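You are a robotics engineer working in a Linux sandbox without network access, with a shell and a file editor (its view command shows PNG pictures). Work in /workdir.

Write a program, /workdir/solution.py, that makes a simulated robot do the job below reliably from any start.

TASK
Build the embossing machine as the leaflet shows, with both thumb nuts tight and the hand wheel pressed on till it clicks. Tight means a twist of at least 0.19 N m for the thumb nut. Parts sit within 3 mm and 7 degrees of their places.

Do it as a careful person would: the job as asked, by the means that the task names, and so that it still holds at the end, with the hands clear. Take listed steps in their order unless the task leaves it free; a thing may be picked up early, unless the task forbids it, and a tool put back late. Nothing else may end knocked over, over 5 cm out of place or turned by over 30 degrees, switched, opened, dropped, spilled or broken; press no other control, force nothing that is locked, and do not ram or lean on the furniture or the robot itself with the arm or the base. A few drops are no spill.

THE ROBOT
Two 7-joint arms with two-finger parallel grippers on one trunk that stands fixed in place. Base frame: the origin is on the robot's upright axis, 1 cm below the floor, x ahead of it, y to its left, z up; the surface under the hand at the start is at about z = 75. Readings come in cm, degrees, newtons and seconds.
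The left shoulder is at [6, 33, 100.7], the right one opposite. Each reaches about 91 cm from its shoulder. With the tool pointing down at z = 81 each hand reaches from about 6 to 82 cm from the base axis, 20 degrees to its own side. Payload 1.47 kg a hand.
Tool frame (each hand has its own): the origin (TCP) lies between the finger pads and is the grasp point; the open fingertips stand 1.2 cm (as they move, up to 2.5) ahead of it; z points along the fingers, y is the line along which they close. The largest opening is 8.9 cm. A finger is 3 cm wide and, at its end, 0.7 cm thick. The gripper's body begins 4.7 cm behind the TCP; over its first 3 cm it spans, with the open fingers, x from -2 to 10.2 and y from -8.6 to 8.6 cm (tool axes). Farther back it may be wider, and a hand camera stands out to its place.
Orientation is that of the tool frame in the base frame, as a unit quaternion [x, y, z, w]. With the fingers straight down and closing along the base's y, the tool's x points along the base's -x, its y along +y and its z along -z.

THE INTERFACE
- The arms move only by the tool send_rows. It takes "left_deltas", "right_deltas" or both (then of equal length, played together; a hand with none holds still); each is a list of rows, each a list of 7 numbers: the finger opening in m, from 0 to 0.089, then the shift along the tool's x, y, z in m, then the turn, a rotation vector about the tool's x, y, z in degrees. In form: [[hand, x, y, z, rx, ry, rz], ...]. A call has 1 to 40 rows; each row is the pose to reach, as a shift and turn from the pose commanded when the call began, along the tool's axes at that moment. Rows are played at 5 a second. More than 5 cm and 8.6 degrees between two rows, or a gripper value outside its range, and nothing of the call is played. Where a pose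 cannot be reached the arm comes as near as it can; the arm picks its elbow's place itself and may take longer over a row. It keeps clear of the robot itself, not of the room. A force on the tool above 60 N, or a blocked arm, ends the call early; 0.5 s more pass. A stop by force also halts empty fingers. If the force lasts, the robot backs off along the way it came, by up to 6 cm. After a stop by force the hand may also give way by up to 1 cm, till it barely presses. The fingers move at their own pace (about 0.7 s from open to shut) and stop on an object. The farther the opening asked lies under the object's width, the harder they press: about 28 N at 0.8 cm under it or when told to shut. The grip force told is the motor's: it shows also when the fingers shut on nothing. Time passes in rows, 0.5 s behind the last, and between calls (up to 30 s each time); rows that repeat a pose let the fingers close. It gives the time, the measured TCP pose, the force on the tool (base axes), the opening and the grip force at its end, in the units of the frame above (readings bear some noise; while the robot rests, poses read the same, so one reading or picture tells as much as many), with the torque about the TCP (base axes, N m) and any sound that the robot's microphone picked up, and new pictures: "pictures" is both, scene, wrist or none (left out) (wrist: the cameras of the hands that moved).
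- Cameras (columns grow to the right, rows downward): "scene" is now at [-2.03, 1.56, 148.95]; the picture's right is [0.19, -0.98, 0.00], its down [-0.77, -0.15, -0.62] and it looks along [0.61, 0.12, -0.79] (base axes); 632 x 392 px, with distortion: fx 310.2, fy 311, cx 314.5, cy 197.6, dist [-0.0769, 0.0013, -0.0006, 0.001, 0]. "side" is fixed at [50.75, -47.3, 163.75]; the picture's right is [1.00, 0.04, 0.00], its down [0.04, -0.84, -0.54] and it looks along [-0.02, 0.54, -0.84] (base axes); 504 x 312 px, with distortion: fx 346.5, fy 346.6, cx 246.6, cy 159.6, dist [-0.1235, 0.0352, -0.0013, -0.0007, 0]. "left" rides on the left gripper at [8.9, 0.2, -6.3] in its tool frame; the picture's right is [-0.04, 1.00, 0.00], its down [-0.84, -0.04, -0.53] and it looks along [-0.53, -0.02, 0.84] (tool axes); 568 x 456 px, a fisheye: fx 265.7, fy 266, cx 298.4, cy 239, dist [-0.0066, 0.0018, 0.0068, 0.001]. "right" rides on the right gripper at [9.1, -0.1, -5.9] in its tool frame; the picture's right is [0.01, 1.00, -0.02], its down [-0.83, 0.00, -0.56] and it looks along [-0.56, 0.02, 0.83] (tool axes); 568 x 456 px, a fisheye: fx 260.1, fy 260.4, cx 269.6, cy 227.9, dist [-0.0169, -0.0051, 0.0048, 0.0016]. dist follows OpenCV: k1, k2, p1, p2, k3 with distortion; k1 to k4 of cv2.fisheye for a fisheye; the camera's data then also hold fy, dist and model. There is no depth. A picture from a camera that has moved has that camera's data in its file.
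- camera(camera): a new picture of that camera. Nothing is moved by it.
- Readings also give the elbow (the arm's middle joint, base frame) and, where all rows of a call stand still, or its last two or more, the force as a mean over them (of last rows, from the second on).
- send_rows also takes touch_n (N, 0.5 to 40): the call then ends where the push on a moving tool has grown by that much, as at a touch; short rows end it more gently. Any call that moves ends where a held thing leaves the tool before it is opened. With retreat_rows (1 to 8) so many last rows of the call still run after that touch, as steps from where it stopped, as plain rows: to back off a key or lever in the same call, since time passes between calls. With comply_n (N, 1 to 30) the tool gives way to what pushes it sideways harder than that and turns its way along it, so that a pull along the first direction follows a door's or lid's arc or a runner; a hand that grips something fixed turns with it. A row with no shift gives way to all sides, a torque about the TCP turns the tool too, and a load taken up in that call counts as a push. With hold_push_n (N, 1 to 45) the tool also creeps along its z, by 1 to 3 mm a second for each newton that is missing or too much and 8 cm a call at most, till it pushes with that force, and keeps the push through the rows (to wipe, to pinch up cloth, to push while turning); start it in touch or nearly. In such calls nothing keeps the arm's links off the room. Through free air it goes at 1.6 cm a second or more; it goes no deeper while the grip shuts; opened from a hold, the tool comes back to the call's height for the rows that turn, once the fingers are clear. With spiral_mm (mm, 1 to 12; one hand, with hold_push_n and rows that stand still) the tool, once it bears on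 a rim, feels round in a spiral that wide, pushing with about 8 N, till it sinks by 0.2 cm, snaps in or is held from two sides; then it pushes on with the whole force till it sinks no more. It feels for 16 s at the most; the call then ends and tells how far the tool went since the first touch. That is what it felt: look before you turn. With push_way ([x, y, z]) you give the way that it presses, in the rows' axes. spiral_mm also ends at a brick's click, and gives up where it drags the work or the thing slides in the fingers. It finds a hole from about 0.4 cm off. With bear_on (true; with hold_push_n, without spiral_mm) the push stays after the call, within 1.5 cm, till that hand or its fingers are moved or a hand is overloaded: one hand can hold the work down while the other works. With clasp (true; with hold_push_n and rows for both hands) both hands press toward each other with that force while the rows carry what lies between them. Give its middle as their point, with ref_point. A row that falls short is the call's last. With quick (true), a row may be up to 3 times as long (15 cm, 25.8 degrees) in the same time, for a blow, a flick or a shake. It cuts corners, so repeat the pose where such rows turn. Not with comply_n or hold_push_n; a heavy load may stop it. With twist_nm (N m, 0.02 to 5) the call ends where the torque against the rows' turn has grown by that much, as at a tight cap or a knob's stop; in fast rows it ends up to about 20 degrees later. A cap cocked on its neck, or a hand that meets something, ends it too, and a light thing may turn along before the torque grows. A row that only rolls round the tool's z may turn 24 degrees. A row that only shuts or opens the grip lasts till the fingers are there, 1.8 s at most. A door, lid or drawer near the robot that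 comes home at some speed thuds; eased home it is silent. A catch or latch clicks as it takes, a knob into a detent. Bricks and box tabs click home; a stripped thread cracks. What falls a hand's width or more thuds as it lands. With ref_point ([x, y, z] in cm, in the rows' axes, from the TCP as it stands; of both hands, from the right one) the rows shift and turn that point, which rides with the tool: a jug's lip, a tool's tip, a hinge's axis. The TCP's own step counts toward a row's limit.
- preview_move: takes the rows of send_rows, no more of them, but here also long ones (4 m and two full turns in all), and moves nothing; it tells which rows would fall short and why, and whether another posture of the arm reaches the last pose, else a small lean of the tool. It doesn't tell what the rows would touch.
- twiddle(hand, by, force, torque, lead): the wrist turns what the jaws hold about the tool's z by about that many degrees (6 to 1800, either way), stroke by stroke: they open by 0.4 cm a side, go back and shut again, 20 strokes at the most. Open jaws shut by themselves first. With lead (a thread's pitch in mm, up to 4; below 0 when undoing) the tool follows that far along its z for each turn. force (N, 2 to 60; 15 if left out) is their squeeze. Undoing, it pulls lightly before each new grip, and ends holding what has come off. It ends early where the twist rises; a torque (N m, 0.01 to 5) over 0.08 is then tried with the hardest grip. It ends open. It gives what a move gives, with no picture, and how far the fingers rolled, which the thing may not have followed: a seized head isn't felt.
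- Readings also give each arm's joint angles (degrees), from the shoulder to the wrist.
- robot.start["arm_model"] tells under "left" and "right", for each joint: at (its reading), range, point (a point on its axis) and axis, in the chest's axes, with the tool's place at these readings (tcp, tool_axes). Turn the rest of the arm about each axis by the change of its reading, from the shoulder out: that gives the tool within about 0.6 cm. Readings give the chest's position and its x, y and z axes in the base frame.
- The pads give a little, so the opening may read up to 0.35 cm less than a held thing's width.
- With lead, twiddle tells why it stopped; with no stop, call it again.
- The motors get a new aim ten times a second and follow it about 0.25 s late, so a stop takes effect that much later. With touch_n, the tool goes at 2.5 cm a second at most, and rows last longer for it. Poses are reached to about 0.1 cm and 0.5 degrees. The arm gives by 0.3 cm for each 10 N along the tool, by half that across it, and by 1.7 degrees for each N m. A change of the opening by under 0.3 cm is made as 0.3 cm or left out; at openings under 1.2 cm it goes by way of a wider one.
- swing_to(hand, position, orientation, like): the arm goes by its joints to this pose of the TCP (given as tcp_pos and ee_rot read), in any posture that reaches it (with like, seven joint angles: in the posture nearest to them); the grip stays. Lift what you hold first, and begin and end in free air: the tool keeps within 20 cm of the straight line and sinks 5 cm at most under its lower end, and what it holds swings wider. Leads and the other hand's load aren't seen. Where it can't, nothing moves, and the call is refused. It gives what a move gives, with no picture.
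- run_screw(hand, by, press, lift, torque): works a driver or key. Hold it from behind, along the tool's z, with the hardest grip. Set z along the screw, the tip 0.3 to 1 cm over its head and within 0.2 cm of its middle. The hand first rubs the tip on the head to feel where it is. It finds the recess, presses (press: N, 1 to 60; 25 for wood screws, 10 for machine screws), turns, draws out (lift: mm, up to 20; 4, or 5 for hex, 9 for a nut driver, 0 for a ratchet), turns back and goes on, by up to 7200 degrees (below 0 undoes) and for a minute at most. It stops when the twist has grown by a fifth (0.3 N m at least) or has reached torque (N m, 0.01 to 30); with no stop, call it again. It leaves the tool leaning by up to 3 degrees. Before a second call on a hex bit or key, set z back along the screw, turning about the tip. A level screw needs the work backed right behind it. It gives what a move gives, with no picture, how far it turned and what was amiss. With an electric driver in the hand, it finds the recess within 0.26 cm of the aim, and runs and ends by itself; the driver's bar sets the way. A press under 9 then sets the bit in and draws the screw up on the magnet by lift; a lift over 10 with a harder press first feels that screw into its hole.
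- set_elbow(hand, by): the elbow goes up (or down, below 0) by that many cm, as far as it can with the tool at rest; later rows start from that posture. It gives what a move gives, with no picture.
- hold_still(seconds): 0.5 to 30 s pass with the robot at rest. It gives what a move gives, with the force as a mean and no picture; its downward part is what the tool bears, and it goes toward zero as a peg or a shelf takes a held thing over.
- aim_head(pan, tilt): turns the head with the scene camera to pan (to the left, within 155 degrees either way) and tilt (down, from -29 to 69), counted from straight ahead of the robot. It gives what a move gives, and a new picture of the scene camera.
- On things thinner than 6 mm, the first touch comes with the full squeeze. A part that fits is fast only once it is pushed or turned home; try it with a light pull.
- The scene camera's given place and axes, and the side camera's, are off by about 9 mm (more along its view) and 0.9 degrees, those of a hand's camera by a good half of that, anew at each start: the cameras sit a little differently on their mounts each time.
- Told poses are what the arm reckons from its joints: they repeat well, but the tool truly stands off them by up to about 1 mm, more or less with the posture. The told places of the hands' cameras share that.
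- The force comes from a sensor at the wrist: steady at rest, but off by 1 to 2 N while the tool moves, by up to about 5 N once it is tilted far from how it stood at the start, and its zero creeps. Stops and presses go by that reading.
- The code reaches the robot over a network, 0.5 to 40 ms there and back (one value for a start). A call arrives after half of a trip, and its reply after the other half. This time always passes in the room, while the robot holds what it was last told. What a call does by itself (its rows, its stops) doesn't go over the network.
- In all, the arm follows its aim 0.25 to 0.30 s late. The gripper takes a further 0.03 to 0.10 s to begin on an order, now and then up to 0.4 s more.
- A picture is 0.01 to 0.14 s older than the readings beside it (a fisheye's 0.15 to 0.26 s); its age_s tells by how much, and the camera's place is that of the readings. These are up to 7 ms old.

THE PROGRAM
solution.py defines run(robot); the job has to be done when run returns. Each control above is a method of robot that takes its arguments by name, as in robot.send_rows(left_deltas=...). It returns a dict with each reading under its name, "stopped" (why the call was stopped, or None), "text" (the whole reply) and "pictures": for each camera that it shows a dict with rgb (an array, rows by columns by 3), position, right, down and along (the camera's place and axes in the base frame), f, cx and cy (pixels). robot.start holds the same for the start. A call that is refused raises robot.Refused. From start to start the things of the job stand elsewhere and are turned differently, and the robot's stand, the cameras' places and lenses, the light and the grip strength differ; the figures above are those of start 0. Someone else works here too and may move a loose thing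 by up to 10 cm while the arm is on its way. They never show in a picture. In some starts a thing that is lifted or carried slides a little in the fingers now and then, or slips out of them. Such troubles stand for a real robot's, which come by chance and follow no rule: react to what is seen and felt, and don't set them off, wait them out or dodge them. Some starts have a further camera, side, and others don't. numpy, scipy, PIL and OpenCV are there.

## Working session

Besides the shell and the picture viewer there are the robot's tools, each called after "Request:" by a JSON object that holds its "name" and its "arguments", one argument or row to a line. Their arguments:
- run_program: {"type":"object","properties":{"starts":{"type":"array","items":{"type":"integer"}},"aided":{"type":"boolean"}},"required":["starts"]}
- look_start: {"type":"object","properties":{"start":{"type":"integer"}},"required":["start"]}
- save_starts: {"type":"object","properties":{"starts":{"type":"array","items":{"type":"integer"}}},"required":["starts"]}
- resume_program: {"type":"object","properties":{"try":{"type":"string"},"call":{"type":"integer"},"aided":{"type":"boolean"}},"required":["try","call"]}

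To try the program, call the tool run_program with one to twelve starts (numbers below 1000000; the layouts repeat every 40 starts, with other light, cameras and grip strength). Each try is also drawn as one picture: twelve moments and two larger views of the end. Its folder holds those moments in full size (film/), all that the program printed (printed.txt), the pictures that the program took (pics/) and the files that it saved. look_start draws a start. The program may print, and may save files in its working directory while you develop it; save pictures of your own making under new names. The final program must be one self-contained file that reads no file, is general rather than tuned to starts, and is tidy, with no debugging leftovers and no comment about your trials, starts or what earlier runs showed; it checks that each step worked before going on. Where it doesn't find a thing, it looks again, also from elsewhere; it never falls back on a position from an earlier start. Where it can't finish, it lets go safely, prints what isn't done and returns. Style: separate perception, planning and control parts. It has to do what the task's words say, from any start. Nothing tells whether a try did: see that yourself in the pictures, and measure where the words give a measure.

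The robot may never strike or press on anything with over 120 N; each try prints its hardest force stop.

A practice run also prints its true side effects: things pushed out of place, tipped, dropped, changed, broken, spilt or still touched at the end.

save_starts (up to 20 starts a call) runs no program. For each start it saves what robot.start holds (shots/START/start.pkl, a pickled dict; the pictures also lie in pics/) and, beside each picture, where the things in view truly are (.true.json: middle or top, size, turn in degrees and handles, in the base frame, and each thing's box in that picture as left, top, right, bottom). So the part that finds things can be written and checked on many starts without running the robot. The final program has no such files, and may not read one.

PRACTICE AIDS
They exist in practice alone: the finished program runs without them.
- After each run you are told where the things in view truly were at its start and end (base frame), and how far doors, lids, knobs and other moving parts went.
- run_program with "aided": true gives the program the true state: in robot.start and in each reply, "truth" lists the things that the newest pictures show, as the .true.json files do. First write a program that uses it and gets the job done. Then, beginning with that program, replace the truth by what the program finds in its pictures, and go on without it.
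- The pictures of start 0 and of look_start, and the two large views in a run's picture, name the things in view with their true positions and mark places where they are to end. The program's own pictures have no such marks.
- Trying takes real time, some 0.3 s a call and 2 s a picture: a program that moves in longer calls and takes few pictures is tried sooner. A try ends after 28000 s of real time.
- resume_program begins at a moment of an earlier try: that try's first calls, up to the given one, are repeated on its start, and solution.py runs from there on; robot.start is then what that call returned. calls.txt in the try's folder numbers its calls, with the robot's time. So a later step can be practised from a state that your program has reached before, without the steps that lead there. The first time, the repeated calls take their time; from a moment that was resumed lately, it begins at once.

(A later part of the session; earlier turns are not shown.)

Request:
{"name": "run_program", "arguments": {
  "starts": [110,111,112,113,114,115,116,117,118,120]
}}

```text
start 110: the program ran to its end; ended at 1977 s after 1035 calls; force stops 0; side effects: none; picture: runs/055_start110/film.png
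truly, at the start (base frame, cm): long roller middle [51.9, 18.4, 76.8], turned 171.0 degrees; short roller middle [58.9, 18.1, 76.8], turned 171.0 degrees; top bridge middle [68.0, 17.7, 76.8], turned -107.0 degrees; bearing block middle [43.0, -24.0, 75.6], turned -87.0 degrees; bearing block middle [40.5, -28.3, 75.6], turned 14.0 degrees; bearing block middle [38.9, -42.3, 75.6], turned -41.0 degrees; bearing block middle [51.0, -43.6, 75.6], turned -51.0 degrees; feed platform middle [56.9, -29.1, 76.7], turned -167.0 degrees; feed platform middle [58.1, -39.3, 76.7], turned -53.0 degrees; thumb nut middle [40.1, -38.7, 75.4], turned 12.0 degrees; thumb nut middle [49.9, -37.9, 75.4], turned 73.0 degrees; hand wheel middle [46.7, -28.0, 78.1], turned 81.0 degrees; fittings board middle [49.4, -34.4, 76.7], turned -99.0 degrees; embosser frame middle [57.3, -8.6, 80.2], turned -138.0 degrees; roller board middle [59.8, 17.7, 75.2], turned -99.0 degrees
truly, at the end (base frame, cm): long roller middle [57.0, -9.5, 78.8], turned 134.0 degrees; short roller middle [57.6, -9.0, 82.0], turned 134.0 degrees; top bridge middle [57.4, -9.2, 86.0], turned 44.0 degrees; bearing block middle [53.5, -12.9, 83.5], turned -135.0 degrees; bearing block middle [61.3, -5.4, 80.4], turned 44.0 degrees; feed platform middle [53.4, -4.9, 78.0], turned 44.0 degrees; feed platform middle [61.4, -13.3, 78.0], turned -136.0 degrees; thumb nut middle [54.5, -14.5, 86.1], turned 147.0 degrees; thumb nut middle [60.3, -3.8, 86.1], turned 160.0 degrees; hand wheel middle [50.7, -15.5, 78.8], turned -45.0 degrees; fittings board middle [49.4, -34.4, 76.7], turned -99.0 degrees
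The nut is tightened to 0.38 N m.
The nut is tightened to 0.38 N m.
hand wheel: the left arm does not reach
hand wheel: the left arm does not reach
hand wheel: the left arm does not reach
hand wheel: the left arm does not reach
hand wheel: the left arm does not reach
The machine is built.

start 111: the program ran to its end; ended at 2394 s after 1109 calls; force stops 0; side effects: none; picture: runs/055_start111/film.png
truly, at the start (base frame, cm): long roller middle [64.9, 22.2, 77.5], turned -5.0 degrees; short roller middle [71.2, 22.4, 77.5], turned -5.0 degrees; top bridge middle [79.0, 19.2, 77.5], turned -99.0 degrees; bearing block middle [60.2, -28.9, 76.5], turned 76.0 degrees; bearing block middle [47.2, -20.6, 75.9], turned -124.0 degrees; bearing block middle [49.3, -39.9, 76.5], turned 38.0 degrees; bearing block middle [57.1, -39.5, 76.5], turned -35.0 degrees; feed platform middle [65.1, -29.2, 77.4], turned 80.0 degrees; feed platform middle [66.3, -40.5, 77.2], turned -75.0 degrees; thumb nut middle [51.9, -33.9, 76.2], turned 108.0 degrees; thumb nut middle [52.5, -37.9, 76.2], turned -74.0 degrees; hand wheel middle [55.3, -27.0, 78.7], turned 86.0 degrees; embosser frame middle [63.4, -1.7, 80.6], turned -73.0 degrees; fittings board middle [58.3, -32.5, 77.4], turned -94.0 degrees; roller board middle [72.3, 22.0, 76.0], turned -95.0 degrees
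truly, at the end (base frame, cm): long roller middle [60.3, -5.4, 79.3], turned 16.0 degrees; short roller middle [60.0, -4.6, 82.2], turned 16.0 degrees; top bridge middle [60.3, -5.0, 85.8], turned -74.0 degrees; bearing block middle [61.5, -9.6, 83.6], turned -74.0 degrees; bearing block middle [61.5, -9.6, 80.8], turned -73.0 degrees; bearing block middle [58.8, -0.1, 80.8], turned 106.0 degrees; bearing block middle [58.8, -0.2, 83.6], turned 105.0 degrees; feed platform middle [55.0, 8.9, 76.9], turned 0.0 degrees; feed platform middle [66.3, -40.5, 77.2], turned -75.0 degrees; thumb nut middle [63.1, -9.5, 85.9], turned -134.0 degrees; thumb nut middle [57.2, -0.3, 85.9], turned 47.0 degrees; hand wheel middle [55.3, -27.0, 78.6], turned 86.0 degrees
upper bearing block at the gear end: the fingers missed the block
The nut is tightened to 0.34 N m.
The nut is tightened to 0.31 N m.
rear feed platform: there is no way to take the rear feed platform to its place
rear feed platform: there is no way to take the rear feed platform to its place
rear feed platform: there is no way to take the rear feed platform to its place
rear feed platform: there is no way to take the rear feed platform to its place
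Not done: rear feed platform, front feed platform, hand wheel

start 112: the program ran to its end; ended at 1493 s after 812 calls; force stops 0; side effects: none; picture: runs/055_start112/film.png
truly, at the start (base frame, cm): long roller middle [50.3, 27.4, 77.2], turned 176.0 degrees; short roller middle [57.4, 27.7, 77.2], turned 176.0 degrees; top bridge middle [64.1, 28.2, 77.2], turned -104.0 degrees; bearing block middle [61.4, -28.4, 76.0], turned -167.0 degrees; bearing block middle [51.3, -21.5, 76.0], turned 92.0 degrees; bearing block middle [57.8, -31.0, 76.0], turned 126.0 degrees; bearing block middle [50.5, -38.2, 76.0], turned 150.0 degrees; feed platform middle [67.6, -26.1, 77.1], turned -75.0 degrees; feed platform middle [72.2, -36.3, 77.1], turned 121.0 degrees; thumb nut middle [61.1, -36.9, 75.8], turned 171.0 degrees; thumb nut middle [51.0, -34.3, 75.8], turned -13.0 degrees; hand wheel middle [58.2, -23.8, 78.5], turned 85.0 degrees; fittings board middle [61.4, -30.1, 77.1], turned -95.0 degrees; roller board middle [58.3, 27.3, 75.6], turned -94.0 degrees; embosser frame middle [66.2, 0.0, 80.7], turned -35.0 degrees
truly, at the end (base frame, cm): long roller middle [60.0, -0.8, 79.3], turned -148.0 degrees; short roller middle [59.5, -0.1, 82.5], turned -148.0 degrees; top bridge middle [59.7, -0.5, 86.6], turned -58.0 degrees; bearing block middle [56.7, 4.3, 84.1], turned 122.0 degrees; bearing block middle [56.7, 4.3, 80.9], turned 121.0 degrees; bearing block middle [62.6, -5.0, 84.1], turned -58.0 degrees; bearing block middle [62.6, -5.0, 80.9], turned -59.0 degrees; feed platform middle [64.7, 2.8, 78.4], turned -58.0 degrees; feed platform middle [54.8, -3.5, 78.4], turned 122.0 degrees; thumb nut middle [55.0,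 3.6, 86.7], turned 117.0 degrees; thumb nut middle [64.4, -4.4, 86.7], turned -161.0 degrees; hand wheel middle [64.6, -8.3, 79.3], turned 32.0 degrees
The nut is tightened to 0.33 N m.
The nut is tightened to 0.34 N m.
The machine is built.

start 113: the program ran to its end; ended at 1396 s after 729 calls; force stops 0; side effects: none; picture: runs/055_start113/film.png
truly, at the start (base frame, cm): long roller middle [56.4, 26.3, 77.2], turned 170.0 degrees; short roller middle [63.2, 25.8, 77.2], turned 170.0 degrees; top bridge middle [69.5, 25.9, 77.2], turned 74.0 degrees; bearing block middle [56.6, -24.5, 76.1], turned -106.0 degrees; bearing block middle [47.8, -12.8, 76.1], turned -148.0 degrees; bearing block middle [48.7, -30.1, 76.1], turned 23.0 degrees; bearing block middle [44.9, -30.9, 76.1], turned 106.0 degrees; feed platform middle [63.7, -21.6, 77.1], turned -88.0 degrees; feed platform middle [59.8, -32.3, 77.1], turned 62.0 degrees; thumb nut middle [48.9, -24.2, 75.8], turned -144.0 degrees; thumb nut middle [53.1, -29.7, 75.8], turned 120.0 degrees; hand wheel middle [52.6, -18.6, 78.5], turned 76.0 degrees; embosser frame middle [59.4, -0.2, 80.6], turned -113.0 degrees; roller board middle [64.1, 25.4, 75.6], turned -100.0 degrees; fittings board middle [54.7, -25.0, 77.1], turned -104.0 degrees
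truly, at the end (base frame, cm): long roller middle [58.6, 1.8, 79.2], turned 155.0 degrees; short roller middle [58.9, 2.5, 82.3], turned 155.0 degrees; top bridge middle [58.8, 2.1, 86.2], turned -115.0 degrees; bearing block middle [56.6, -2.5, 80.7], turned -116.0 degrees; bearing block middle [61.0, 7.0, 80.7], turned 65.0 degrees; bearing block middle [56.6, -2.5, 83.8], turned -114.0 degrees; bearing block middle [61.0, 7.0, 83.8], turned 65.0 degrees; feed platform middle [63.9, -0.2, 78.4], turned -115.0 degrees; feed platform middle [53.6, 4.6, 78.4], turned 65.0 degrees; thumb nut middle [59.5, 8.0, 86.3], turned -157.0 degrees; thumb nut middle [58.0, -3.7, 86.3], turned 59.0 degrees; hand wheel middle [54.9, -5.9, 79.2], turned -24.0 degrees
upper bearing block at the wheel end: the block is not where it was
The nut is tightened to 0.33 N m.
The nut is tightened to 0.41 N m.
The machine is built.

start 114: the program ran to its end; ended at 1491 s after 796 calls; force stops 0; side effects: none; picture: runs/055_start114/film.png
truly, at the start (base frame, cm): long roller middle [62.3, 23.2, 77.3], turned -12.0 degrees; short roller middle [68.6, 22.5, 77.3], turned -12.0 degrees; top bridge middle [78.1, 19.3, 77.3], turned -105.0 degrees; bearing block middle [55.2, -25.8, 76.3], turned 13.0 degrees; bearing block middle [57.3, -29.8, 76.3], turned 104.0 degrees; bearing block middle [61.2, -43.6, 76.3], turned -133.0 degrees; bearing block middle [67.6, -34.4, 76.3], turned -44.0 degrees; feed platform middle [71.5, -26.2, 77.3], turned 34.0 degrees; feed platform middle [75.1, -36.4, 77.3], turned 155.0 degrees; thumb nut middle [62.4, -37.8, 76.0], turned 137.0 degrees; thumb nut middle [67.1, -42.6, 76.0], turned -88.0 degrees; hand wheel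 middle [62.5, -29.0, 78.5], turned 104.0 degrees; fittings board middle [67.1, -33.4, 77.3], turned -76.0 degrees; embosser frame middle [72.4, -3.3, 80.5], turned -65.0 degrees; roller board middle [69.6, 22.1, 75.8], turned -102.0 degrees
truly, at the end (base frame, cm): long roller middle [61.2, -7.8, 79.2], turned 18.0 degrees; short roller middle [61.0, -7.1, 82.1], turned 18.0 degrees; top bridge middle [61.1, -7.5, 85.8], turned -72.0 degrees; bearing block middle [59.6, -2.6, 80.6], turned 107.0 degrees; bearing block middle [62.6, -11.9, 83.5], turned -72.0 degrees; bearing block middle [62.6, -12.0, 80.6], turned -72.0 degrees; bearing block middle [59.6, -2.6, 83.5], turned 108.0 degrees; feed platform middle [56.1, -9.0, 78.4], turned 108.0 degrees; feed platform middle [66.1, -5.8, 78.4], turned -72.0 degrees; thumb nut middle [57.9, -2.9, 85.9], turned 117.0 degrees; thumb nut middle [64.3, -11.9, 85.9], turned -21.0 degrees; hand wheel middle [63.7, -15.3, 79.2], turned -162.0 degrees
The nut is tightened to 0.38 N m.
The nut is tightened to 0.28 N m.
The machine is built.

start 115: the program ran to its end; ended at 2178 s after 1062 calls; force stops 0; side effects: none; picture: runs/055_start115/film.png
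truly, at the start (base frame, cm): long roller middle [55.0, 41.0, 76.7], turned -172.0 degrees; short roller middle [61.7, 42.7, 76.7], turned -172.0 degrees; top bridge middle [69.2, 45.7, 76.7], turned -83.0 degrees; bearing block middle [71.5, -7.7, 75.5], turned -23.0 degrees; bearing block middle [56.6, -6.6, 75.5], turned -59.0 degrees; bearing block middle [66.2, -15.3, 75.5], turned -140.0 degrees; bearing block middle [62.6, -15.6, 75.5], turned -178.0 degrees; feed platform middle [72.1, -0.7, 76.3], turned -112.0 degrees; feed platform middle [75.5, -15.9, 76.6], turned 114.0 degrees; thumb nut middle [60.1, -10.8, 75.3], turned -74.0 degrees; thumb nut middle [69.7, -18.0, 75.3], turned 71.0 degrees; hand wheel middle [64.1, -4.9, 78.0], turned 94.0 degrees; embosser frame middle [62.7, 16.7, 80.1], turned -70.0 degrees
truly, at the end (base frame, cm): long roller middle [56.9, 14.5, 78.7], turned 152.0 degrees; short roller middle [57.3, 15.2, 81.8], turned 151.0 degrees; top bridge middle [57.1, 14.8, 85.9], turned 62.0 degrees; bearing block middle [59.7, 19.7, 83.4], turned 61.0 degrees; bearing block middle [59.7, 19.8, 80.3], turned 61.0 degrees; bearing block middle [54.6, 10.3, 80.3], turned -118.0 degrees; bearing block middle [54.6, 10.3, 83.4], turned -118.0 degrees; feed platform middle [62.2, 12.2, 77.9], turned 61.0 degrees; feed platform middle [52.1, 17.6, 77.9], turned -119.0 degrees; thumb nut middle [56.0, 9.0, 86.0], turned -10.0 degrees; thumb nut middle [58.3, 20.8, 86.0], turned -8.0 degrees; hand wheel middle [52.8, 6.9, 78.7], turned 151.0 degrees
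upper bearing block at the gear end: the part slipped out of the fingers
upper bearing block at the wheel end: the right arm did not arrive: stopped in row 2 (right hand): the held thing left the tool; the commanded pose is now the measured one
The nut is tightened to 0.33 N m.
The nut is tightened to 0.36 N m.
The machine is built.

start 116: the program ran to its end; ended at 1632 s after 868 calls; force stops 0; side effects: none; picture: runs/055_start116/film.png
truly, at the start (base frame, cm): long roller middle [56.6, 34.5, 77.7], turned 11.0 degrees; short roller middle [63.3, 36.6, 77.7], turned -169.0 degrees; top bridge middle [71.8, 38.0, 77.7], turned -90.0 degrees; bearing block middle [67.7, -13.3, 76.6], turned 175.0 degrees; bearing block middle [59.1, -14.6, 76.6], turned -106.0 degrees; bearing block middle [68.8, -17.0, 76.6], turned 36.0 degrees; bearing block middle [61.2, -21.1, 76.6], turned -131.0 degrees; feed platform middle [71.8, -6.1, 77.6], turned 170.0 degrees; feed platform middle [75.7, -19.2, 77.6], turned 21.0 degrees; thumb nut middle [64.3, -17.1, 76.3], turned 124.0 degrees; thumb nut middle [68.0, -22.0, 76.3], turned -3.0 degrees; hand wheel middle [63.0, -11.0, 78.9], turned 112.0 degrees; fittings board middle [68.5, -14.9, 77.6], turned -68.0 degrees; embosser frame middle [65.8, 12.9, 81.0], turned -110.0 degrees
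truly, at the end (base frame, cm): long roller middle [58.5, 9.7, 79.6], turned -45.0 degrees; short roller middle [59.0, 10.2, 82.7], turned 135.0 degrees; top bridge middle [58.8, 9.9, 86.6], turned -135.0 degrees; bearing block middle [55.1, 6.3, 81.2], turned -135.0 degrees; bearing block middle [62.6, 13.7, 84.2], turned 46.0 degrees; bearing block middle [55.1, 6.4, 84.2], turned -135.0 degrees; bearing block middle [62.6, 13.8, 81.2], turned 45.0 degrees; feed platform middle [62.8, 6.1, 78.8], turned -135.0 degrees; feed platform middle [54.9, 14.0, 78.8], turned 45.0 degrees; thumb nut middle [56.1, 4.9, 86.7], turned -33.0 degrees; thumb nut middle [61.5, 15.2, 86.7], turned 160.0 degrees; hand wheel middle [52.5, 3.8, 79.6], turned 133.0 degrees
top bridge: the left arm did not arrive: stopped in row 22 (left hand): the held thing left the tool; the commanded pose is now the measured one
thumb nut at the gear end: the nut is not where it was
The nut is tightened to 0.32 N m.
The nut is tightened to 0.34 N m.
The machine is built.

start 117: the program ran to its end; ended at 1515 s after 822 calls; force stops 0; side effects: none; picture: runs/055_start117/film.png
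truly, at the start (base frame, cm): long roller middle [57.1, 22.9, 76.8], turned 163.0 degrees; short roller middle [63.6, 21.7, 76.8], turned 163.0 degrees; top bridge middle [71.0, 13.2, 76.5], turned 1.0 degrees; bearing block middle [57.8, -23.0, 75.7], turned 104.0 degrees; bearing block middle [55.7, -25.9, 75.7], turned 67.0 degrees; bearing block middle [62.2, -37.0, 75.7], turned 124.0 degrees; bearing block middle [52.3, -38.5, 75.7], turned -167.0 degrees; feed platform middle [72.5, -25.4, 76.5], turned -139.0 degrees; feed platform middle [74.4, -38.9, 76.5], turned -48.0 degrees; thumb nut middle [60.5, -32.6, 75.5], turned 32.0 degrees; thumb nut middle [58.1, -37.7, 75.5], turned 42.0 degrees; hand wheel middle [62.3, -27.3, 78.0], turned 67.0 degrees; embosser frame middle [62.8, -6.2, 80.1], turned -87.0 degrees; roller board middle [64.3, 21.2, 75.3], turned -107.0 degrees
truly, at the end (base frame, cm): long roller middle [59.0, -6.6, 78.8], turned 149.0 degrees; short roller middle [59.4, -5.9, 81.7], turned 149.0 degrees; top bridge middle [59.2, -6.3, 85.6], turned 60.0 degrees; bearing block middle [61.8, -1.7, 83.2], turned 58.0 degrees; bearing block middle [56.6, -10.5, 80.2], turned -121.0 degrees; bearing block middle [61.8, -1.7, 80.2], turned 59.0 degrees; bearing block middle [56.6, -10.5, 83.2], turned -119.0 degrees; feed platform middle [54.5, -3.4, 78.0], turned -120.0 degrees; feed platform middle [63.9, -8.9, 78.0], turned 60.0 degrees; thumb nut middle [57.9, -11.8, 85.7], turned 45.0 degrees; thumb nut middle [60.5, -0.6, 85.7], turned 11.0 degrees; hand wheel middle [54.7, -13.7, 78.8], turned 149.0 degrees
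lower bearing block at the wheel end: the block is not where it was
The nut is tightened to 0.33 N m.
The nut is tightened to 0.34 N m.
The machine is built.

start 118: the program ran to its end; ended at 1815 s after 917 calls; force stops 0; side effects: none; picture: runs/055_start118/film.png
truly, at the start (base frame, cm): long roller middle [62.1, 22.4, 76.6], turned -14.0 degrees; short roller middle [68.7, 21.5, 76.6], turned -14.0 degrees; top bridge middle [75.8, 20.4, 76.6], turned 64.0 degrees; bearing block middle [62.8, -24.8, 75.5], turned -106.0 degrees; bearing block middle [54.5, -23.9, 74.9], turned 8.0 degrees; bearing block middle [58.2, -35.3, 75.5], turned 102.0 degrees; bearing block middle [52.2, -39.9, 75.5], turned 134.0 degrees; feed platform middle [71.7, -32.9, 76.5], turned 107.0 degrees; feed platform middle [66.4, -42.7, 76.5], turned -70.0 degrees; thumb nut middle [68.9, -48.8, 75.3], turned 27.0 degrees; thumb nut middle [58.8, -39.9, 75.3], turned -4.0 degrees; hand wheel middle [64.6, -29.9, 77.8], turned 64.0 degrees; fittings board middle [65.4, -36.5, 76.5], turned -116.0 degrees; roller board middle [69.7, 21.0, 75.1], turned -104.0 degrees; embosser frame middle [75.0, -1.2, 79.8], turned -82.0 degrees
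truly, at the end (base frame, cm): long roller middle [61.5, -8.8, 78.5], turned 8.0 degrees; short roller middle [61.3, -8.1, 81.5], turned 8.0 degrees; top bridge middle [61.5, -8.5, 85.3], turned -82.0 degrees; bearing block middle [62.1, -13.3, 80.0], turned -82.0 degrees; bearing block middle [60.7, -3.2, 80.0], turned 98.0 degrees; bearing block middle [60.7, -3.2, 83.0], turned 98.0 degrees; bearing block middle [62.1, -13.3, 83.0], turned -83.0 degrees; feed platform middle [66.8, -7.7, 77.7], turned 98.0 degrees; feed platform middle [56.0, -9.1, 77.7], turned -82.0 degrees; thumb nut middle [63.9, -13.5, 85.4], turned 134.0 degrees; thumb nut middle [58.9, -3.2, 85.5], turned 21.0 degrees; hand wheel middle [62.6, -17.0, 78.5], turned -172.0 degrees
lower bearing block at the wheel end: the part slipped out of the fingers
upper bearing block at the gear end: the right arm did not arrive: stopped in row 11 (right hand): the held thing left the tool; the commanded pose is now the measured one
The nut is tightened to 0.33 N m.
The nut is tightened to 0.32 N m.
The machine is built.

start 120: the program ran to its end; ended at 1560 s after 850 calls; force stops 0; side effects: none; picture: runs/055_start120/film.png
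truly, at the start (base frame, cm): long roller middle [42.2, 40.1, 77.6], turned 3.0 degrees; short roller middle [48.6, 41.1, 77.6], turned 3.0 degrees; top bridge middle [58.4, 42.2, 77.6], turned -129.0 degrees; bearing block middle [50.4, -4.0, 76.5], turned 172.0 degrees; bearing block middle [46.9, -12.7, 76.5], turned 24.0 degrees; bearing block middle [55.3, -19.9, 76.5], turned -116.0 degrees; bearing block middle [46.0, -18.9, 76.5], turned 107.0 degrees; feed platform middle [62.5, -10.6, 77.5], turned 122.0 degrees; feed platform middle [62.5, -22.6, 77.5], turned -104.0 degrees; thumb nut middle [50.6, -13.7, 76.3], turned -143.0 degrees; thumb nut middle [50.3, -23.6, 76.3], turned -153.0 degrees; hand wheel middle [54.0, -9.0, 78.8], turned 77.0 degrees; fittings board middle [56.1, -15.1, 77.5], turned -103.0 degrees; embosser frame middle [62.7, 18.7, 80.8], turned -130.0 degrees; roller board middle [49.8, 40.9, 76.1], turned -87.0 degrees
truly, at the end (base frame, cm): long roller middle [51.0, 11.9, 79.5], turned 116.0 degrees; short roller middle [51.7, 12.2, 82.4], turned 116.0 degrees; top bridge middle [51.4, 12.1, 86.2], turned 26.0 degrees; bearing block middle [47.0, 10.0, 83.9], turned -154.0 degrees; bearing block middle [46.9, 9.9, 81.0], turned -154.0 degrees; bearing block middle [56.0, 14.4, 81.0], turned 26.0 degrees; bearing block middle [56.0, 14.4, 83.9], turned 26.0 degrees; feed platform middle [53.8, 7.4, 78.7], turned 26.0 degrees; feed platform middle [49.0, 17.0, 78.7], turned 26.0 degrees; thumb nut middle [47.3, 8.3, 86.3], turned 124.0 degrees; thumb nut middle [55.5, 16.0, 86.3], turned -59.0 degrees; hand wheel middle [43.7, 8.4, 79.5], turned -64.0 degrees; roller board middle [49.7, 40.9, 76.1], turned -87.0 degrees
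lower bearing block at the gear end: the block is not where it was
The nut is tightened to 0.34 N m.
The nut is tightened to 0.34 N m.
The machine is built.
```

```bash
cd /workdir && cmp solution.py dev/final_a.py && ls runs | tail -15 && wc -l src/*.py && cat runs/055_start111/printed.txt && cat runs/055_start110/printed.txt
```

```text
053_start109
053_start133
053_start97
053_start98
054_start107
055_start110
055_start111
055_start112
055_start113
055_start114
055_start115
055_start116
055_start117
055_start118
055_start120
   206 src/a_geometry.py
   151 src/b_shapes.py
   285 src/c_vision.py
   395 src/d_finding.py
   195 src/e_reach.py
   350 src/f_plans.py
   159 src/g_arm.py
   201 src/h_bench.py
   534 src/i_job.py
  2476 total
upper bearing block at the gear end: the fingers missed the block
The nut is tightened to 0.34 N m.
The nut is tightened to 0.31 N m.
rear feed platform: there is no way to take the rear feed platform to its place
rear feed platform: there is no way to take the rear feed platform to its place
rear feed platform: there is no way to take the rear feed platform to its place
rear feed platform: there is no way to take the rear feed platform to its place
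Not done: rear feed platform, front feed platform, hand wheel
The nut is tightened to 0.38 N m.
The nut is tightened to 0.38 N m.
hand wheel: the left arm does not reach
hand wheel: the left arm does not reach
hand wheel: the left arm does not reach
hand wheel: the left arm does not reach
hand wheel: the left arm does not reach
The machine is built.
```

```bash
cd /workdir && cat src/f_plans.py
```

```text
# A seat lists the poses, in the frame's axes, in which a part sits right, and the offsets along its way in.
Seat = namedtuple("Seat", "name kind poses way")
# A grasp gives the tool's pose in the part's axes as the part is taken, and as it is carried. These differ where
# a plate is pinched askew: it swings into line with the fingers as it is lifted.
Grasp = namedtuple("Grasp", "hold carried width cost")
Transfer = namedtuple("Transfer", "side grasp opening goal cost")

LOWER_AXIS, WHEEL_SEAT = 4.6, 8.65
SPAN_PER_DEGREE = 0.02


def leaflet_seats(scale):
    """The seats of all parts, in the order of the leaflet."""
    def seat(name, kind, place, turns, *way):
        return Seat(name, kind, [shift(*scale * np.array(place)) @ spin for spin in turns], scale * np.array(way))

    def spins(axis, angles):
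        return [turn(axis, angle) for angle in angles]

    # A roller's gear and a block's flange go down beside the upright, and only then up against it.
    seats, ends = [], (("gear", -1), ("wheel", 1))
    for kind, level, axis in (("long roller", "lower", LOWER_AXIS), ("short roller", "upper", LOWER_AXIS + JOURNAL + BLOCK_HEIGHT)):
        top = UPRIGHT_TOP - axis
        seats.append(seat(kind, kind, (0, 0, axis), spins("x", range(-60, 61, 15)),
                          (-0.35, 0, top + 2.2), (-0.35, 0, top + 0.85), (-0.08, 0, top + 0.8)))
        seats += [seat(f"{level} bearing block at the {end} end", "block", (a * BLOCK_SEAT, 0, axis + JOURNAL / 2),
                       spins("z", [90 - 90 * a]), (-a * 0.2, 0, top + 0.3), (-a * 0.2, 0, top - 1.25), (a * 0.08, 0, top - 1.3))
                  for end, a in ends]
    seats.append(seat("top bridge", "bridge", (0, 0, UPRIGHT_TOP), spins("z", (0, 180)), (0, 0, 2.6)))
    seats += [seat(f"thumb nut at the {end} end", "nut", (*a * STUD, UPRIGHT_TOP + BRIDGE_PLATE),
                   spins("z", range(0, 360, NUT_FLAT)), (0, 0, 2.0)) for end, a in ends]
    seats += [seat(f"{which} feed platform", "platform", (0, a * (POCKET_Y + 0.07), DECK), spins("z", (0, 180)),
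                   (0, a * 1.2, 1.8), (0, 0, 1.2)) for which, a in (("rear", 1), ("front", -1))]
    return seats + [seat("hand wheel", "wheel", (WHEEL_SEAT, 0, LOWER_AXIS), [np.eye(4)], (2.6, 0, 0))]


def pinches(point, width, depths, leans, turns=(np.eye(4),), cost=0.0, asides=(0.0,)):
    """Grasps that close on a point along y, from above or leaning about y, with the camera on either side.

    The fingertips pass the point by one of the depths, and the pads' middle lies one of the ways aside;
    the first of each is preferred.
    """
    return [Grasp(hold, hold, width, cost + 2 * abs(depth - depths[0]) + 0.5 * abs(aside - asides[0]))
            for spin, lean, flip, depth, aside in itertools.product(turns, leans, (0, 180), depths, asides)
            for hold in [shift(*point) @ spin @ turn("y", lean) @ shift(aside, 0, finger_tip(width) - depth) @ turn("z", flip) @ TOOL_DOWN]]


@lru_cache(None)
def seating_grasps(kind, scale):
    """The grasps in which a part can go into its seat."""
    leans, across = range(-40, 41, 10), [turn("z", 90)]
    if kind.endswith("roller"):
        rolls = [turn("x", roll) for roll in range(-30, 31, 15)]
        return pinches((0, 0, 0), 2.6 * scale, (1.0, 0.6), range(-30, 31, 10), rolls, asides=(0.0, -1.0, 1.0))
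    if kind == "block":
        return [grasp for lean in (3, 8, 13) for grasp in pinches(
            (FLANGE_FACE * scale - 0.1, 0, 0.65 + 3 * np.sin(np.radians(lean))), 1.8 * scale, (0,), [-lean], asides=(-1.5,))]
    if kind == "bridge":
        return (pinches((0, 0, 1.9 * scale), 1.25 * scale, (0.9, 0.6, 0.3), leans)
                + pinches((0, 0, 1.9 * scale), 5.5 * scale, (0.9, 0.6, 0.3), leans, across, 1.0))
    if kind == "nut":
        return pinches((0, 0, 0.9 * scale), NUT_WIDTH * scale, (0.5,), [0], [turn("z", yaw) for yaw in range(0, 180, NUT_FLAT)])
    if kind == "platform":
        return pinches((0, 0, 3.3 * scale), 8.0 * scale, (0.9,), leans, across)
    return pinches((0.1 * scale, 0, 0), 5.2 * scale, (1.0,), range(10, 41, 10))


@lru_cache(None)
def moving_grasps(kind, scale):
    """The grasps in which a part can be put down elsewhere."""
    all_round, grasps, asides = range(-180, 180, 15), list(seating_grasps(kind, scale)), (0.0, -1.1, 1.1)
    if kind == "block":
        for (x, width, yaw), z in itertools.product(((-0.4, 1.8, 0), (0.3, 0.96, 0), (0, 1.35, 90)), (0, -0.5, 0.5)):
            grasps += pinches(scale * np.array([x, 0, BLOCK_HEIGHT / 2 + z]), width * scale, (0.45, 0.15), all_round,
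                              [turn("z", yaw)], 2 * abs(z), asides)
        grasps += pinches((0, 0, BLOCK_HEIGHT / 2 * scale), 1.9 * scale, (0.45, 0.15, -0.15), all_round, [turn("x", 90)], 0, asides)
    if kind == "nut":
        grasps += pinches((0, 0, 0.8 * scale), NUT_WIDTH * scale, (0.4, 0.15), all_round,
                          [turn("z", yaw) for yaw in range(0, 180, NUT_FLAT)], asides=asides)
    if kind == "bridge":
        for a, askew in itertools.product((-1, 1), (0, 20, 35)):
            point, span = scale * np.array([0, a * 1.9, BRIDGE_PLATE / 2]), BRIDGE_PLATE * scale + SPAN_PER_DEGREE * askew
            taken, in_line = (pinches(point, span, (0.4,), [0], [turn("x", -a * (90 + over))], 1 + askew / 15) for over in (askew, 0))
            grasps += [grasp._replace(carried=other.hold) for grasp, other in zip(taken, in_line)]
    if kind == "platform":
        grasps += pinches((0, 0, 3.8 * scale), 5.0 * scale, (1.2,), all_round, cost=0.5)
        grasps += pinches((0, 0, 2.3 * scale), 8.0 * scale, (0.6, 0.0), all_round, [turn("z", 90)], 0.5)
        for a in (-1, 1):
            grasps += pinches((a * 3.3 * scale, 0, 3.3 * scale), 5.0 * scale, (1.0,), all_round, cost=1.0)
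    if kind == "wheel":
        grasps += pinches((0.1 * scale, 0, 0), 5.2 * scale, (1.0, 0.5), all_round,
                          [turn("x", roll) for roll in range(0, 180, 30)], asides=(0.0, -0.8, 0.8))
    return grasps


def way_out(part):
    """The poses through which a part leaves its place: up, and a wheel first off its level peg."""
    if part.kind == "wheel" and abs(part.pose[2, 0]) < 0.5:
        off_peg = shift(*3.3 * part.scale * unit(part.pose[:3, 0] * (1, 1, 0))) @ part.pose
        return [shift(z=0.05 + max(-part.pose[2, 0], 0)) @ off_peg, shift(z=2) @ off_peg]
    return [shift(z=2.5) @ part.pose]


def backed_off(tool, part):
    """The tool drawn back until its fingers are clear of the part."""
    return tool @ shift(z=-(5.0 if part.kind == "wheel" else 3.5))


def bracing(scale, distance):
    """The tool's pose, in the frame's axes, in which its shut fingertips stand so far from the lower gear's face."""
    return (shift(-GEAR_FACE * scale - distance, 0, (LOWER_AXIS - 0.1) * scale) @ turn("y", -22) @ shift(-1.62)
            @ TOOL_DOWN @ shift(z=0.15 - finger_tip(SHUT)))


def resting_poses(part, spot, slant=0, tipped=0):
    """Poses in which the part can be let go at the spot, on its foot or tipped; from a slant it falls into place."""
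    rests = RESTS[part.kind][part.kind == "wheel":][tipped:tipped + 1]
    slants = [turn(axis, sense * slant) for axis in "xy" for sense in (-1, 1)] if slant else [np.eye(4)]
    return [set_on(part, spot, turn("z", yaw) @ over @ rest) for yaw, over, rest in
            itertools.product(range(0, 360 if tipped else SEARCHES[search_kind(part.kind)][4], 30), slants, rests)]


class Planner:
    """Chooses arms, grasps and places."""

    def __init__(self, world, reaches):
        self.world, self.reaches = world, reaches

    def room(self, tool, opening, obstacles):
        return clearance([hand_at(tool, opening)], obstacles, self.world.table, 1.0)

    def picking(self, side, part, grasp):
        """What it costs to take the part in this grasp, and how wide the fingers open for it."""
        tool, obstacles = part.pose @ grasp.hold, self.world.things(but=part)
        way = [backed_off(tool, part), between(backed_off(tool, part), tool, 0.5), tool]
        best, nearly_shut = (np.inf, None), min(grasp.width + 0.3, WIDE_OPEN)
        for play, cost in ((1.4, 0.0), (0.7, 1.0)):
            opening = min(grasp.width + play, WIDE_OPEN)
            room = self.room(tool, opening, obstacles)
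            if room > 0.1 and cost < best[0] and all(self.room(tool, width, [part]) > 0.03 for width in (opening, nearly_shut)):
                room = min(room, self.room(tool, nearly_shut, obstacles), *(self.room(pose, opening, obstacles) for pose in way[:2]))
                if room > 0.1:
                    best = min(best, (cost + 10 * max(0.0, 0.3 - room), opening))
        if best[1] is None:
            return best
        mishaps = sum(near(tool, failed, 1.5, 25) for failed in self.world.failed_grips)
        strain = self.reaches[side].posture(way + [pose @ grasp.hold for pose in way_out(part)])[1]
        return best[0] + 3 * mishaps + 3 * hidden(part.middle, carry(way[0], CAMERA), obstacles) * (part.radius < 3) + strain, best[1]

    def placing(self, side, part, grasp, way):
        """What it costs to bring the part along the way and let go at its end."""
        tools, obstacles = [pose @ grasp.carried for pose in way], self.world.things(but=part)
        opening = min(grasp.width + 0.7, WIDE_OPEN)
        room = self.room(tools[-1], opening, obstacles)
        if room < 0.05:
            return np.inf
        tools.append(backed_off(tools[-1], part))
        room = min(room, self.room(tools[0], opening, obstacles), self.room(tools[-1], opening, obstacles))
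        unseen = any(obstacle.blocks(part.at(way[0]).middle[None], carry(tools[0], CAMERA))[0] for obstacle in obstacles)
        return 6 * max(0.0, 0.5 - room) + 4 * unseen + self.reaches[side].posture(tools)[1] if room > 0.05 else np.inf

    def transfer(self, part, grasps, goals, offsets, patience=40):
        """The best arm, grasp and goal for bringing the part to one of the goals, by way of the offsets."""
        holds, ups, options = np.array([grasp.hold for grasp in grasps]), np.array([part.pose] + goals)[:, 2, :3].T, []
        tips = np.array([carry(grasp.hold, [(x, 0, finger_tip(grasp.width)) for x in (-1.5, 1.5)]) for grasp in grasps])
        above_foot = ((tips @ ups).min(1) > part.scale * (part.shape.corners @ ups).min(0)).T
        for side, reach in self.reaches.items():
            picks, places = part.pose @ holds, np.array(goals)[:, None] @ [grasp.carried for grasp in grasps]
            slack = np.minimum(reach.slack(picks), np.minimum(reach.slack(places), reach.slack(shift(*offsets[0]) @ places)))
            lean = np.degrees(np.arccos(np.clip(-picks[:, 2, 2], -1, 1))), np.degrees(np.arccos(np.clip(-places[..., 2, 2], -1, 1)))
            cost = (lean[0] / 20) ** 2 + (lean[1] / 15) ** 2 + [grasp.cost for grasp in grasps] + 1 / np.maximum(slack, 0.3)
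            fit = (slack > 0.4) & (np.maximum(*lean) < 62) & above_foot[0] & above_foot[1:]
            options += [(cost[n, k], side, k, n) for n, k in zip(*np.nonzero(fit))]
        best, picking = None, {}
        for cost, side, k, n in sorted(options):
            if best and (cost > best.cost or patience <= 0):
                break
            if (side, k) not in picking:
                picking[side, k] = self.picking(side, part, grasps[k])
            effort, opening = picking[side, k]
            if np.isfinite(effort):
                patience -= 1
                effort += self.placing(side, part, grasps[k], [shift(*offset) @ goals[n] for offset in offsets] + [goals[n]])
                if np.isfinite(effort) and (best is None or cost + effort < best.cost):
                    best = Transfer(side, grasps[k], opening, n, cost + effort)
        return best

    def to_seat(self, part, seat, patience=40):
        """The best transfer into the seat. The wheel goes on from the right, while the left hand backs its shaft."""
        frame, planner = self.world.frame.pose, Planner(self.world, {"right": self.reaches["right"]}) if part.kind == "wheel" else self
        return planner.transfer(part, seating_grasps(part.kind, part.scale), [frame @ pose for pose in seat.poses],
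                                seat.way @ frame[:3, :3].T, patience)

    def next_part(self, seat):
        """The part to take for a seat, with its transfer if there is one. One that has fallen on the machine goes first."""
        def effort(part, plan):
            takeable = bool(plan) or self.can_take(part)
            fallen = self.world.ground(part.middle[None])[0] > self.world.table + 1.0
            return (plan.cost if plan else 100 + tilt(part.pose) - 50 * takeable) - 1000 * (fallen and takeable)

        plans = [(part, self.to_seat(part, seat, 5)) for part in self.world.loose if part.kind == seat.kind]
        return min(plans, key=lambda pair: effort(*pair))

    def without(self, *parts):
        """A planner for the table as it would be without these loose parts."""
        world = copy.copy(self.world)
        world.loose = [part for part in world.loose if part not in parts]
        return Planner(world, self.reaches)

    def free_spots(self, part, shunned=None):
        """Level places with room for the part: far from a shunned point, or else where both arms reach."""
        world, girth = self.world, part.scale * norm(part.shape.corners[:, :2], axis=1).max()
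        places = grid(45, 1.5) + (55, 0, 0)
        places = places[world.inside_edge(places) > girth + 2.0]
        places[:, 2] = world.ground(places)
        ring = lathe("z", ((0, girth + 0.7),), sides=8)
        level = np.all([world.ground(places + offset) == places[:, 2] for offset in ring], axis=0)
        crowd = np.vstack([thing.probes for thing in world.things(but=part)])
        room = np.full(len(places), np.inf)
        for height in np.unique(places[:, 2]):
            here = places[:, 2] == height
            room[here] = KDTree(crowd[crowd[:, 2] > height + 0.3, :2]).query(places[here, :2])[0] - girth
        tools = np.array([shift(*place) @ shift(z=4) @ TOOL_DOWN for place in places])
        slacks = np.array([reach.slack(tools) for reach in self.reaches.values()])
        merit = 2 * np.minimum(room, 3.0) + np.minimum(slacks.max(0), 3) - norm(places - part.middle, axis=1) / 15
        merit += np.minimum(world.inside_edge(places), 10) * (1.5 if part.kind == "wheel" else 0.2)
        if shunned is None:
            merit += np.clip(slacks.min(0), -8, 3)
        else:
            merit += np.minimum(np.minimum(*(norm(places - point, axis=1) for point in (shunned, world.frame.middle))), 22)
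        spots = []
        for k in np.argsort(-merit):
            if level[k] and room[k] > 0.8 and slacks[:, k].max() > -3 and all(norm(places[k] - spot) > 5 for spot in spots):
                spots.append(places[k])
        return spots[:8]

    def to_any(self, part, goals):
        """The best transfer after which the part looks as at one of the goals, with its goal."""
        goals = [goal @ same for goal in goals for same in symmetries(part.kind, part.scale)]
        plan = goals and self.transfer(part, moving_grasps(part.kind, part.scale), goals, [(0, 0, 2.0)])
        return (plan, goals[plan.goal]) if plan else None

    def to_better_place(self, part, seat):
        """A transfer to a free spot from which the part can be seated; failing that, to any spot."""
        spots, later = self.free_spots(part), self.without(part)
        for spot in spots:
            onward = ranked((goal, -plan.cost) for goal in resting_poses(part, spot) if (plan := later.to_seat(part.at(goal), seat, 0)))
            if move := self.to_any(part, [goal for goal, merit in onward if merit > onward[0][1] - 1.5]):
                return move
        return self.to_spots(part, spots)

    def to_spots(self, part, spots):
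        """A transfer to one of the spots. A part that has fallen over and can't be set upright is turned halfway."""
        slants = (0, 45, 30) if part.kind == "bridge" else (0, 15, 30)
        manners = [(slant, tipped) for tipped in range(1 if part.pose[2, 2] > 0.8 else 3) for slant in slants]
        for manner, spot in itertools.product(manners, spots):
            if move := self.to_any(part, resting_poses(part, spot, *manner)):
                return move
        return None

    def can_take(self, part):
        grasps = [grasp._replace(carried=grasp.hold) for grasp in moving_grasps(part.kind, part.scale)]
        return self.transfer(part, grasps, [part.pose], [(0, 0, 2.0)], 0) is not None

    def in_the_way(self, part):
        """A loose part that keeps the hands from this one and can be taken out of the way."""
        close = sorted((other for other in self.world.loose if other is not part), key=lambda other: other.distance(part.probes).min())[:4]
        for others in itertools.chain(itertools.combinations(close, 1), itertools.combinations(close, 2)):
            if self.without(*others).can_take(part):
                for other in others:
                    if self.to_spots(other, self.free_spots(other, part.middle)):
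                        return other
        return None

    def aside(self, side, part, hold, width):
        """A pose in which the arm can put down the part that it holds."""
        for tipped, spot in itertools.product(range(4), self.free_spots(part)):
            goals = [goal @ same for goal in resting_poses(part, spot, 0, tipped) for same in symmetries(part.kind, part.scale)]
            for goal in sorted(goals, key=lambda goal: (goal @ hold)[2, 2])[:24]:
                if np.isfinite(self.placing(side, part, Grasp(hold, hold, width, 0.0), [shift(z=2.0) @ goal, goal])):
                    return goal
        return None

    # ----- where the frame stands

    def station_cost(self, poses, seats):
        """How badly the arms reach the seats with the frame at each of the poses."""
        cost = np.zeros(len(poses))
        for seat in seats:
            place = seat.poses[0][:3, 3]
            hand = shift(*place) @ shift(z=max(seat.way[0, 2], 3.0) + 3.0)
            leans = {"platform": turn("x", -10 * np.sign(place[1])), "wheel": turn("y", 25)}
            tools = poses @ hand @ leans.get(seat.kind, np.eye(4)) @ TOOL_DOWN
            short = {side: np.maximum(0, 2.0 - reach.slack(tools)) for side, reach in self.reaches.items()}
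            owner = "left" if seat.kind in ROLLER_BOARD_KINDS else "right"
            cost += 3 * np.minimum(*short.values()) + 0.6 * np.minimum(short[owner], 10.0 if seat.kind == "platform" else 2.0)
            if seat.kind == "wheel":
                cost += 3 * short["right"] + self.pressing_cost(poses, place + seat.way[0])
        return cost

    def pressing_cost(self, poses, start):
        """How little room the wheel has at its start, and how badly the left hand can back the shaft, at each pose of the frame."""
        world, left = self.world, self.reaches["left"]
        crowd = np.vstack([thing.probes for thing in [world.leaflet] + world.boards])
        room = KDTree(crowd[crowd[:, 2] > world.table + 1.7, :2]).query((poses @ shift(*start))[:, :2, 3])[0]
        braces = poses @ shift(z=3) @ bracing(world.scale, 0)
        # The wrist is at its limit where the shaft points at the shoulder.
        askew = wrap(left.bearing(braces[:, :3, 3].T) - heading(poses.transpose(1, 2, 0)))
        return 2 * np.maximum(0, 7.0 - room) + 3 * np.maximum(0, 2.0 - left.slack(braces)) + np.maximum(0, 35 - askew) / 6

    def station(self, due, later):
        """A better pose to which the frame can slide, so that the arms reach the seats; None if it stands well."""
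        world, frame = self.world, self.world.frame
        yaws = range(-130, 131, 10) if world.built else range(-60, 61, 5)
        moves = np.array([(0, 0, 0), *itertools.product(range(-20, 9), range(-16, 17), yaws)], float)
        poses = np.array([shift(x, y) @ frame.pose @ turn("z", yaw) for x, y, yaw in moves])
        half, corners = frame.scale * frame.shape.high[:2], frame.scale * frame.shape.solids[0]
        margin = world.inside_edge(corners @ poses[:, :3, :3].swapaxes(1, 2) + poses[:, None, :3, 3]).min(1)
        cost = self.station_cost(poses, due) + 0.3 * self.station_cost(poses, later)
        cost += 0.8 * np.maximum(0, 1.0 - margin) if later else 3.0 * np.maximum(0, 1.5 - margin)
        for part in world.loose:
            cost += np.maximum(0, 3.5 + part.radius - (abs((inv(poses) @ np.r_[part.middle, 1])[:, :2]) - half).max(1))
        cost += norm(moves[:, :2], axis=1) / 20 + abs(moves[:, 2]) / 60
        crowd = np.vstack([thing.probes for thing in [world.leaflet] + world.boards + world.loose])
        crowd = crowd[(crowd[:, 2] < world.table + 6) & (norm(crowd - frame.middle, axis=1) < 40)]

        def room(pose):
            return min((abs(carry(inv(pose), crowd)[:, :2]) - half).max(1).min(), world.inside_edge(carry(pose, corners)).min() + 4)

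        for k in np.argsort(cost):
            if cost[k] > cost[0] - 1.0:
                break
            if margin[k] > -1.5 and room(poses[k]) > 1.0 and all(
                    room(between(frame.pose, poses[k], share)) > min(0.6, room(frame.pose) - 0.1) for share in np.linspace(0.1, 0.9, 9)):
                return poses[k]
        return None

    def frame_slide(self, goal):
        """The transfer that slides the frame to the goal: by the bridge's handle once that is fast, else by an upright."""
        world, scale, leans = self.world, self.world.scale, range(-40, 41, 10)
        kinds = [part.kind for part in world.built.values()]
        if "nut" in kinds:
            world = copy.copy(world)
            world.frame, world.built = world.machine, {}
            grasps = pinches((0, 0, (UPRIGHT_TOP + 1.9) * scale), 1.25 * scale, (0.9, 0.6, 0.3), leans)
        else:
            grasps = [grasp for a in (-1, 1) for grasp in
                      pinches(scale * np.array([a * STUD[0], -a * 0.9, 9.0]), 0.8 * scale, (0.9, 0.5), leans, [turn("z", 90)])
                      + pinches(scale * np.array([a * STUD[0], 0, 9.5]), 5.2 * scale, (1.5,), leans, cost=1.0)]
        return Planner(world, self.reaches).transfer(world.frame, grasps, [goal], [(0, 0, 0)])
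```

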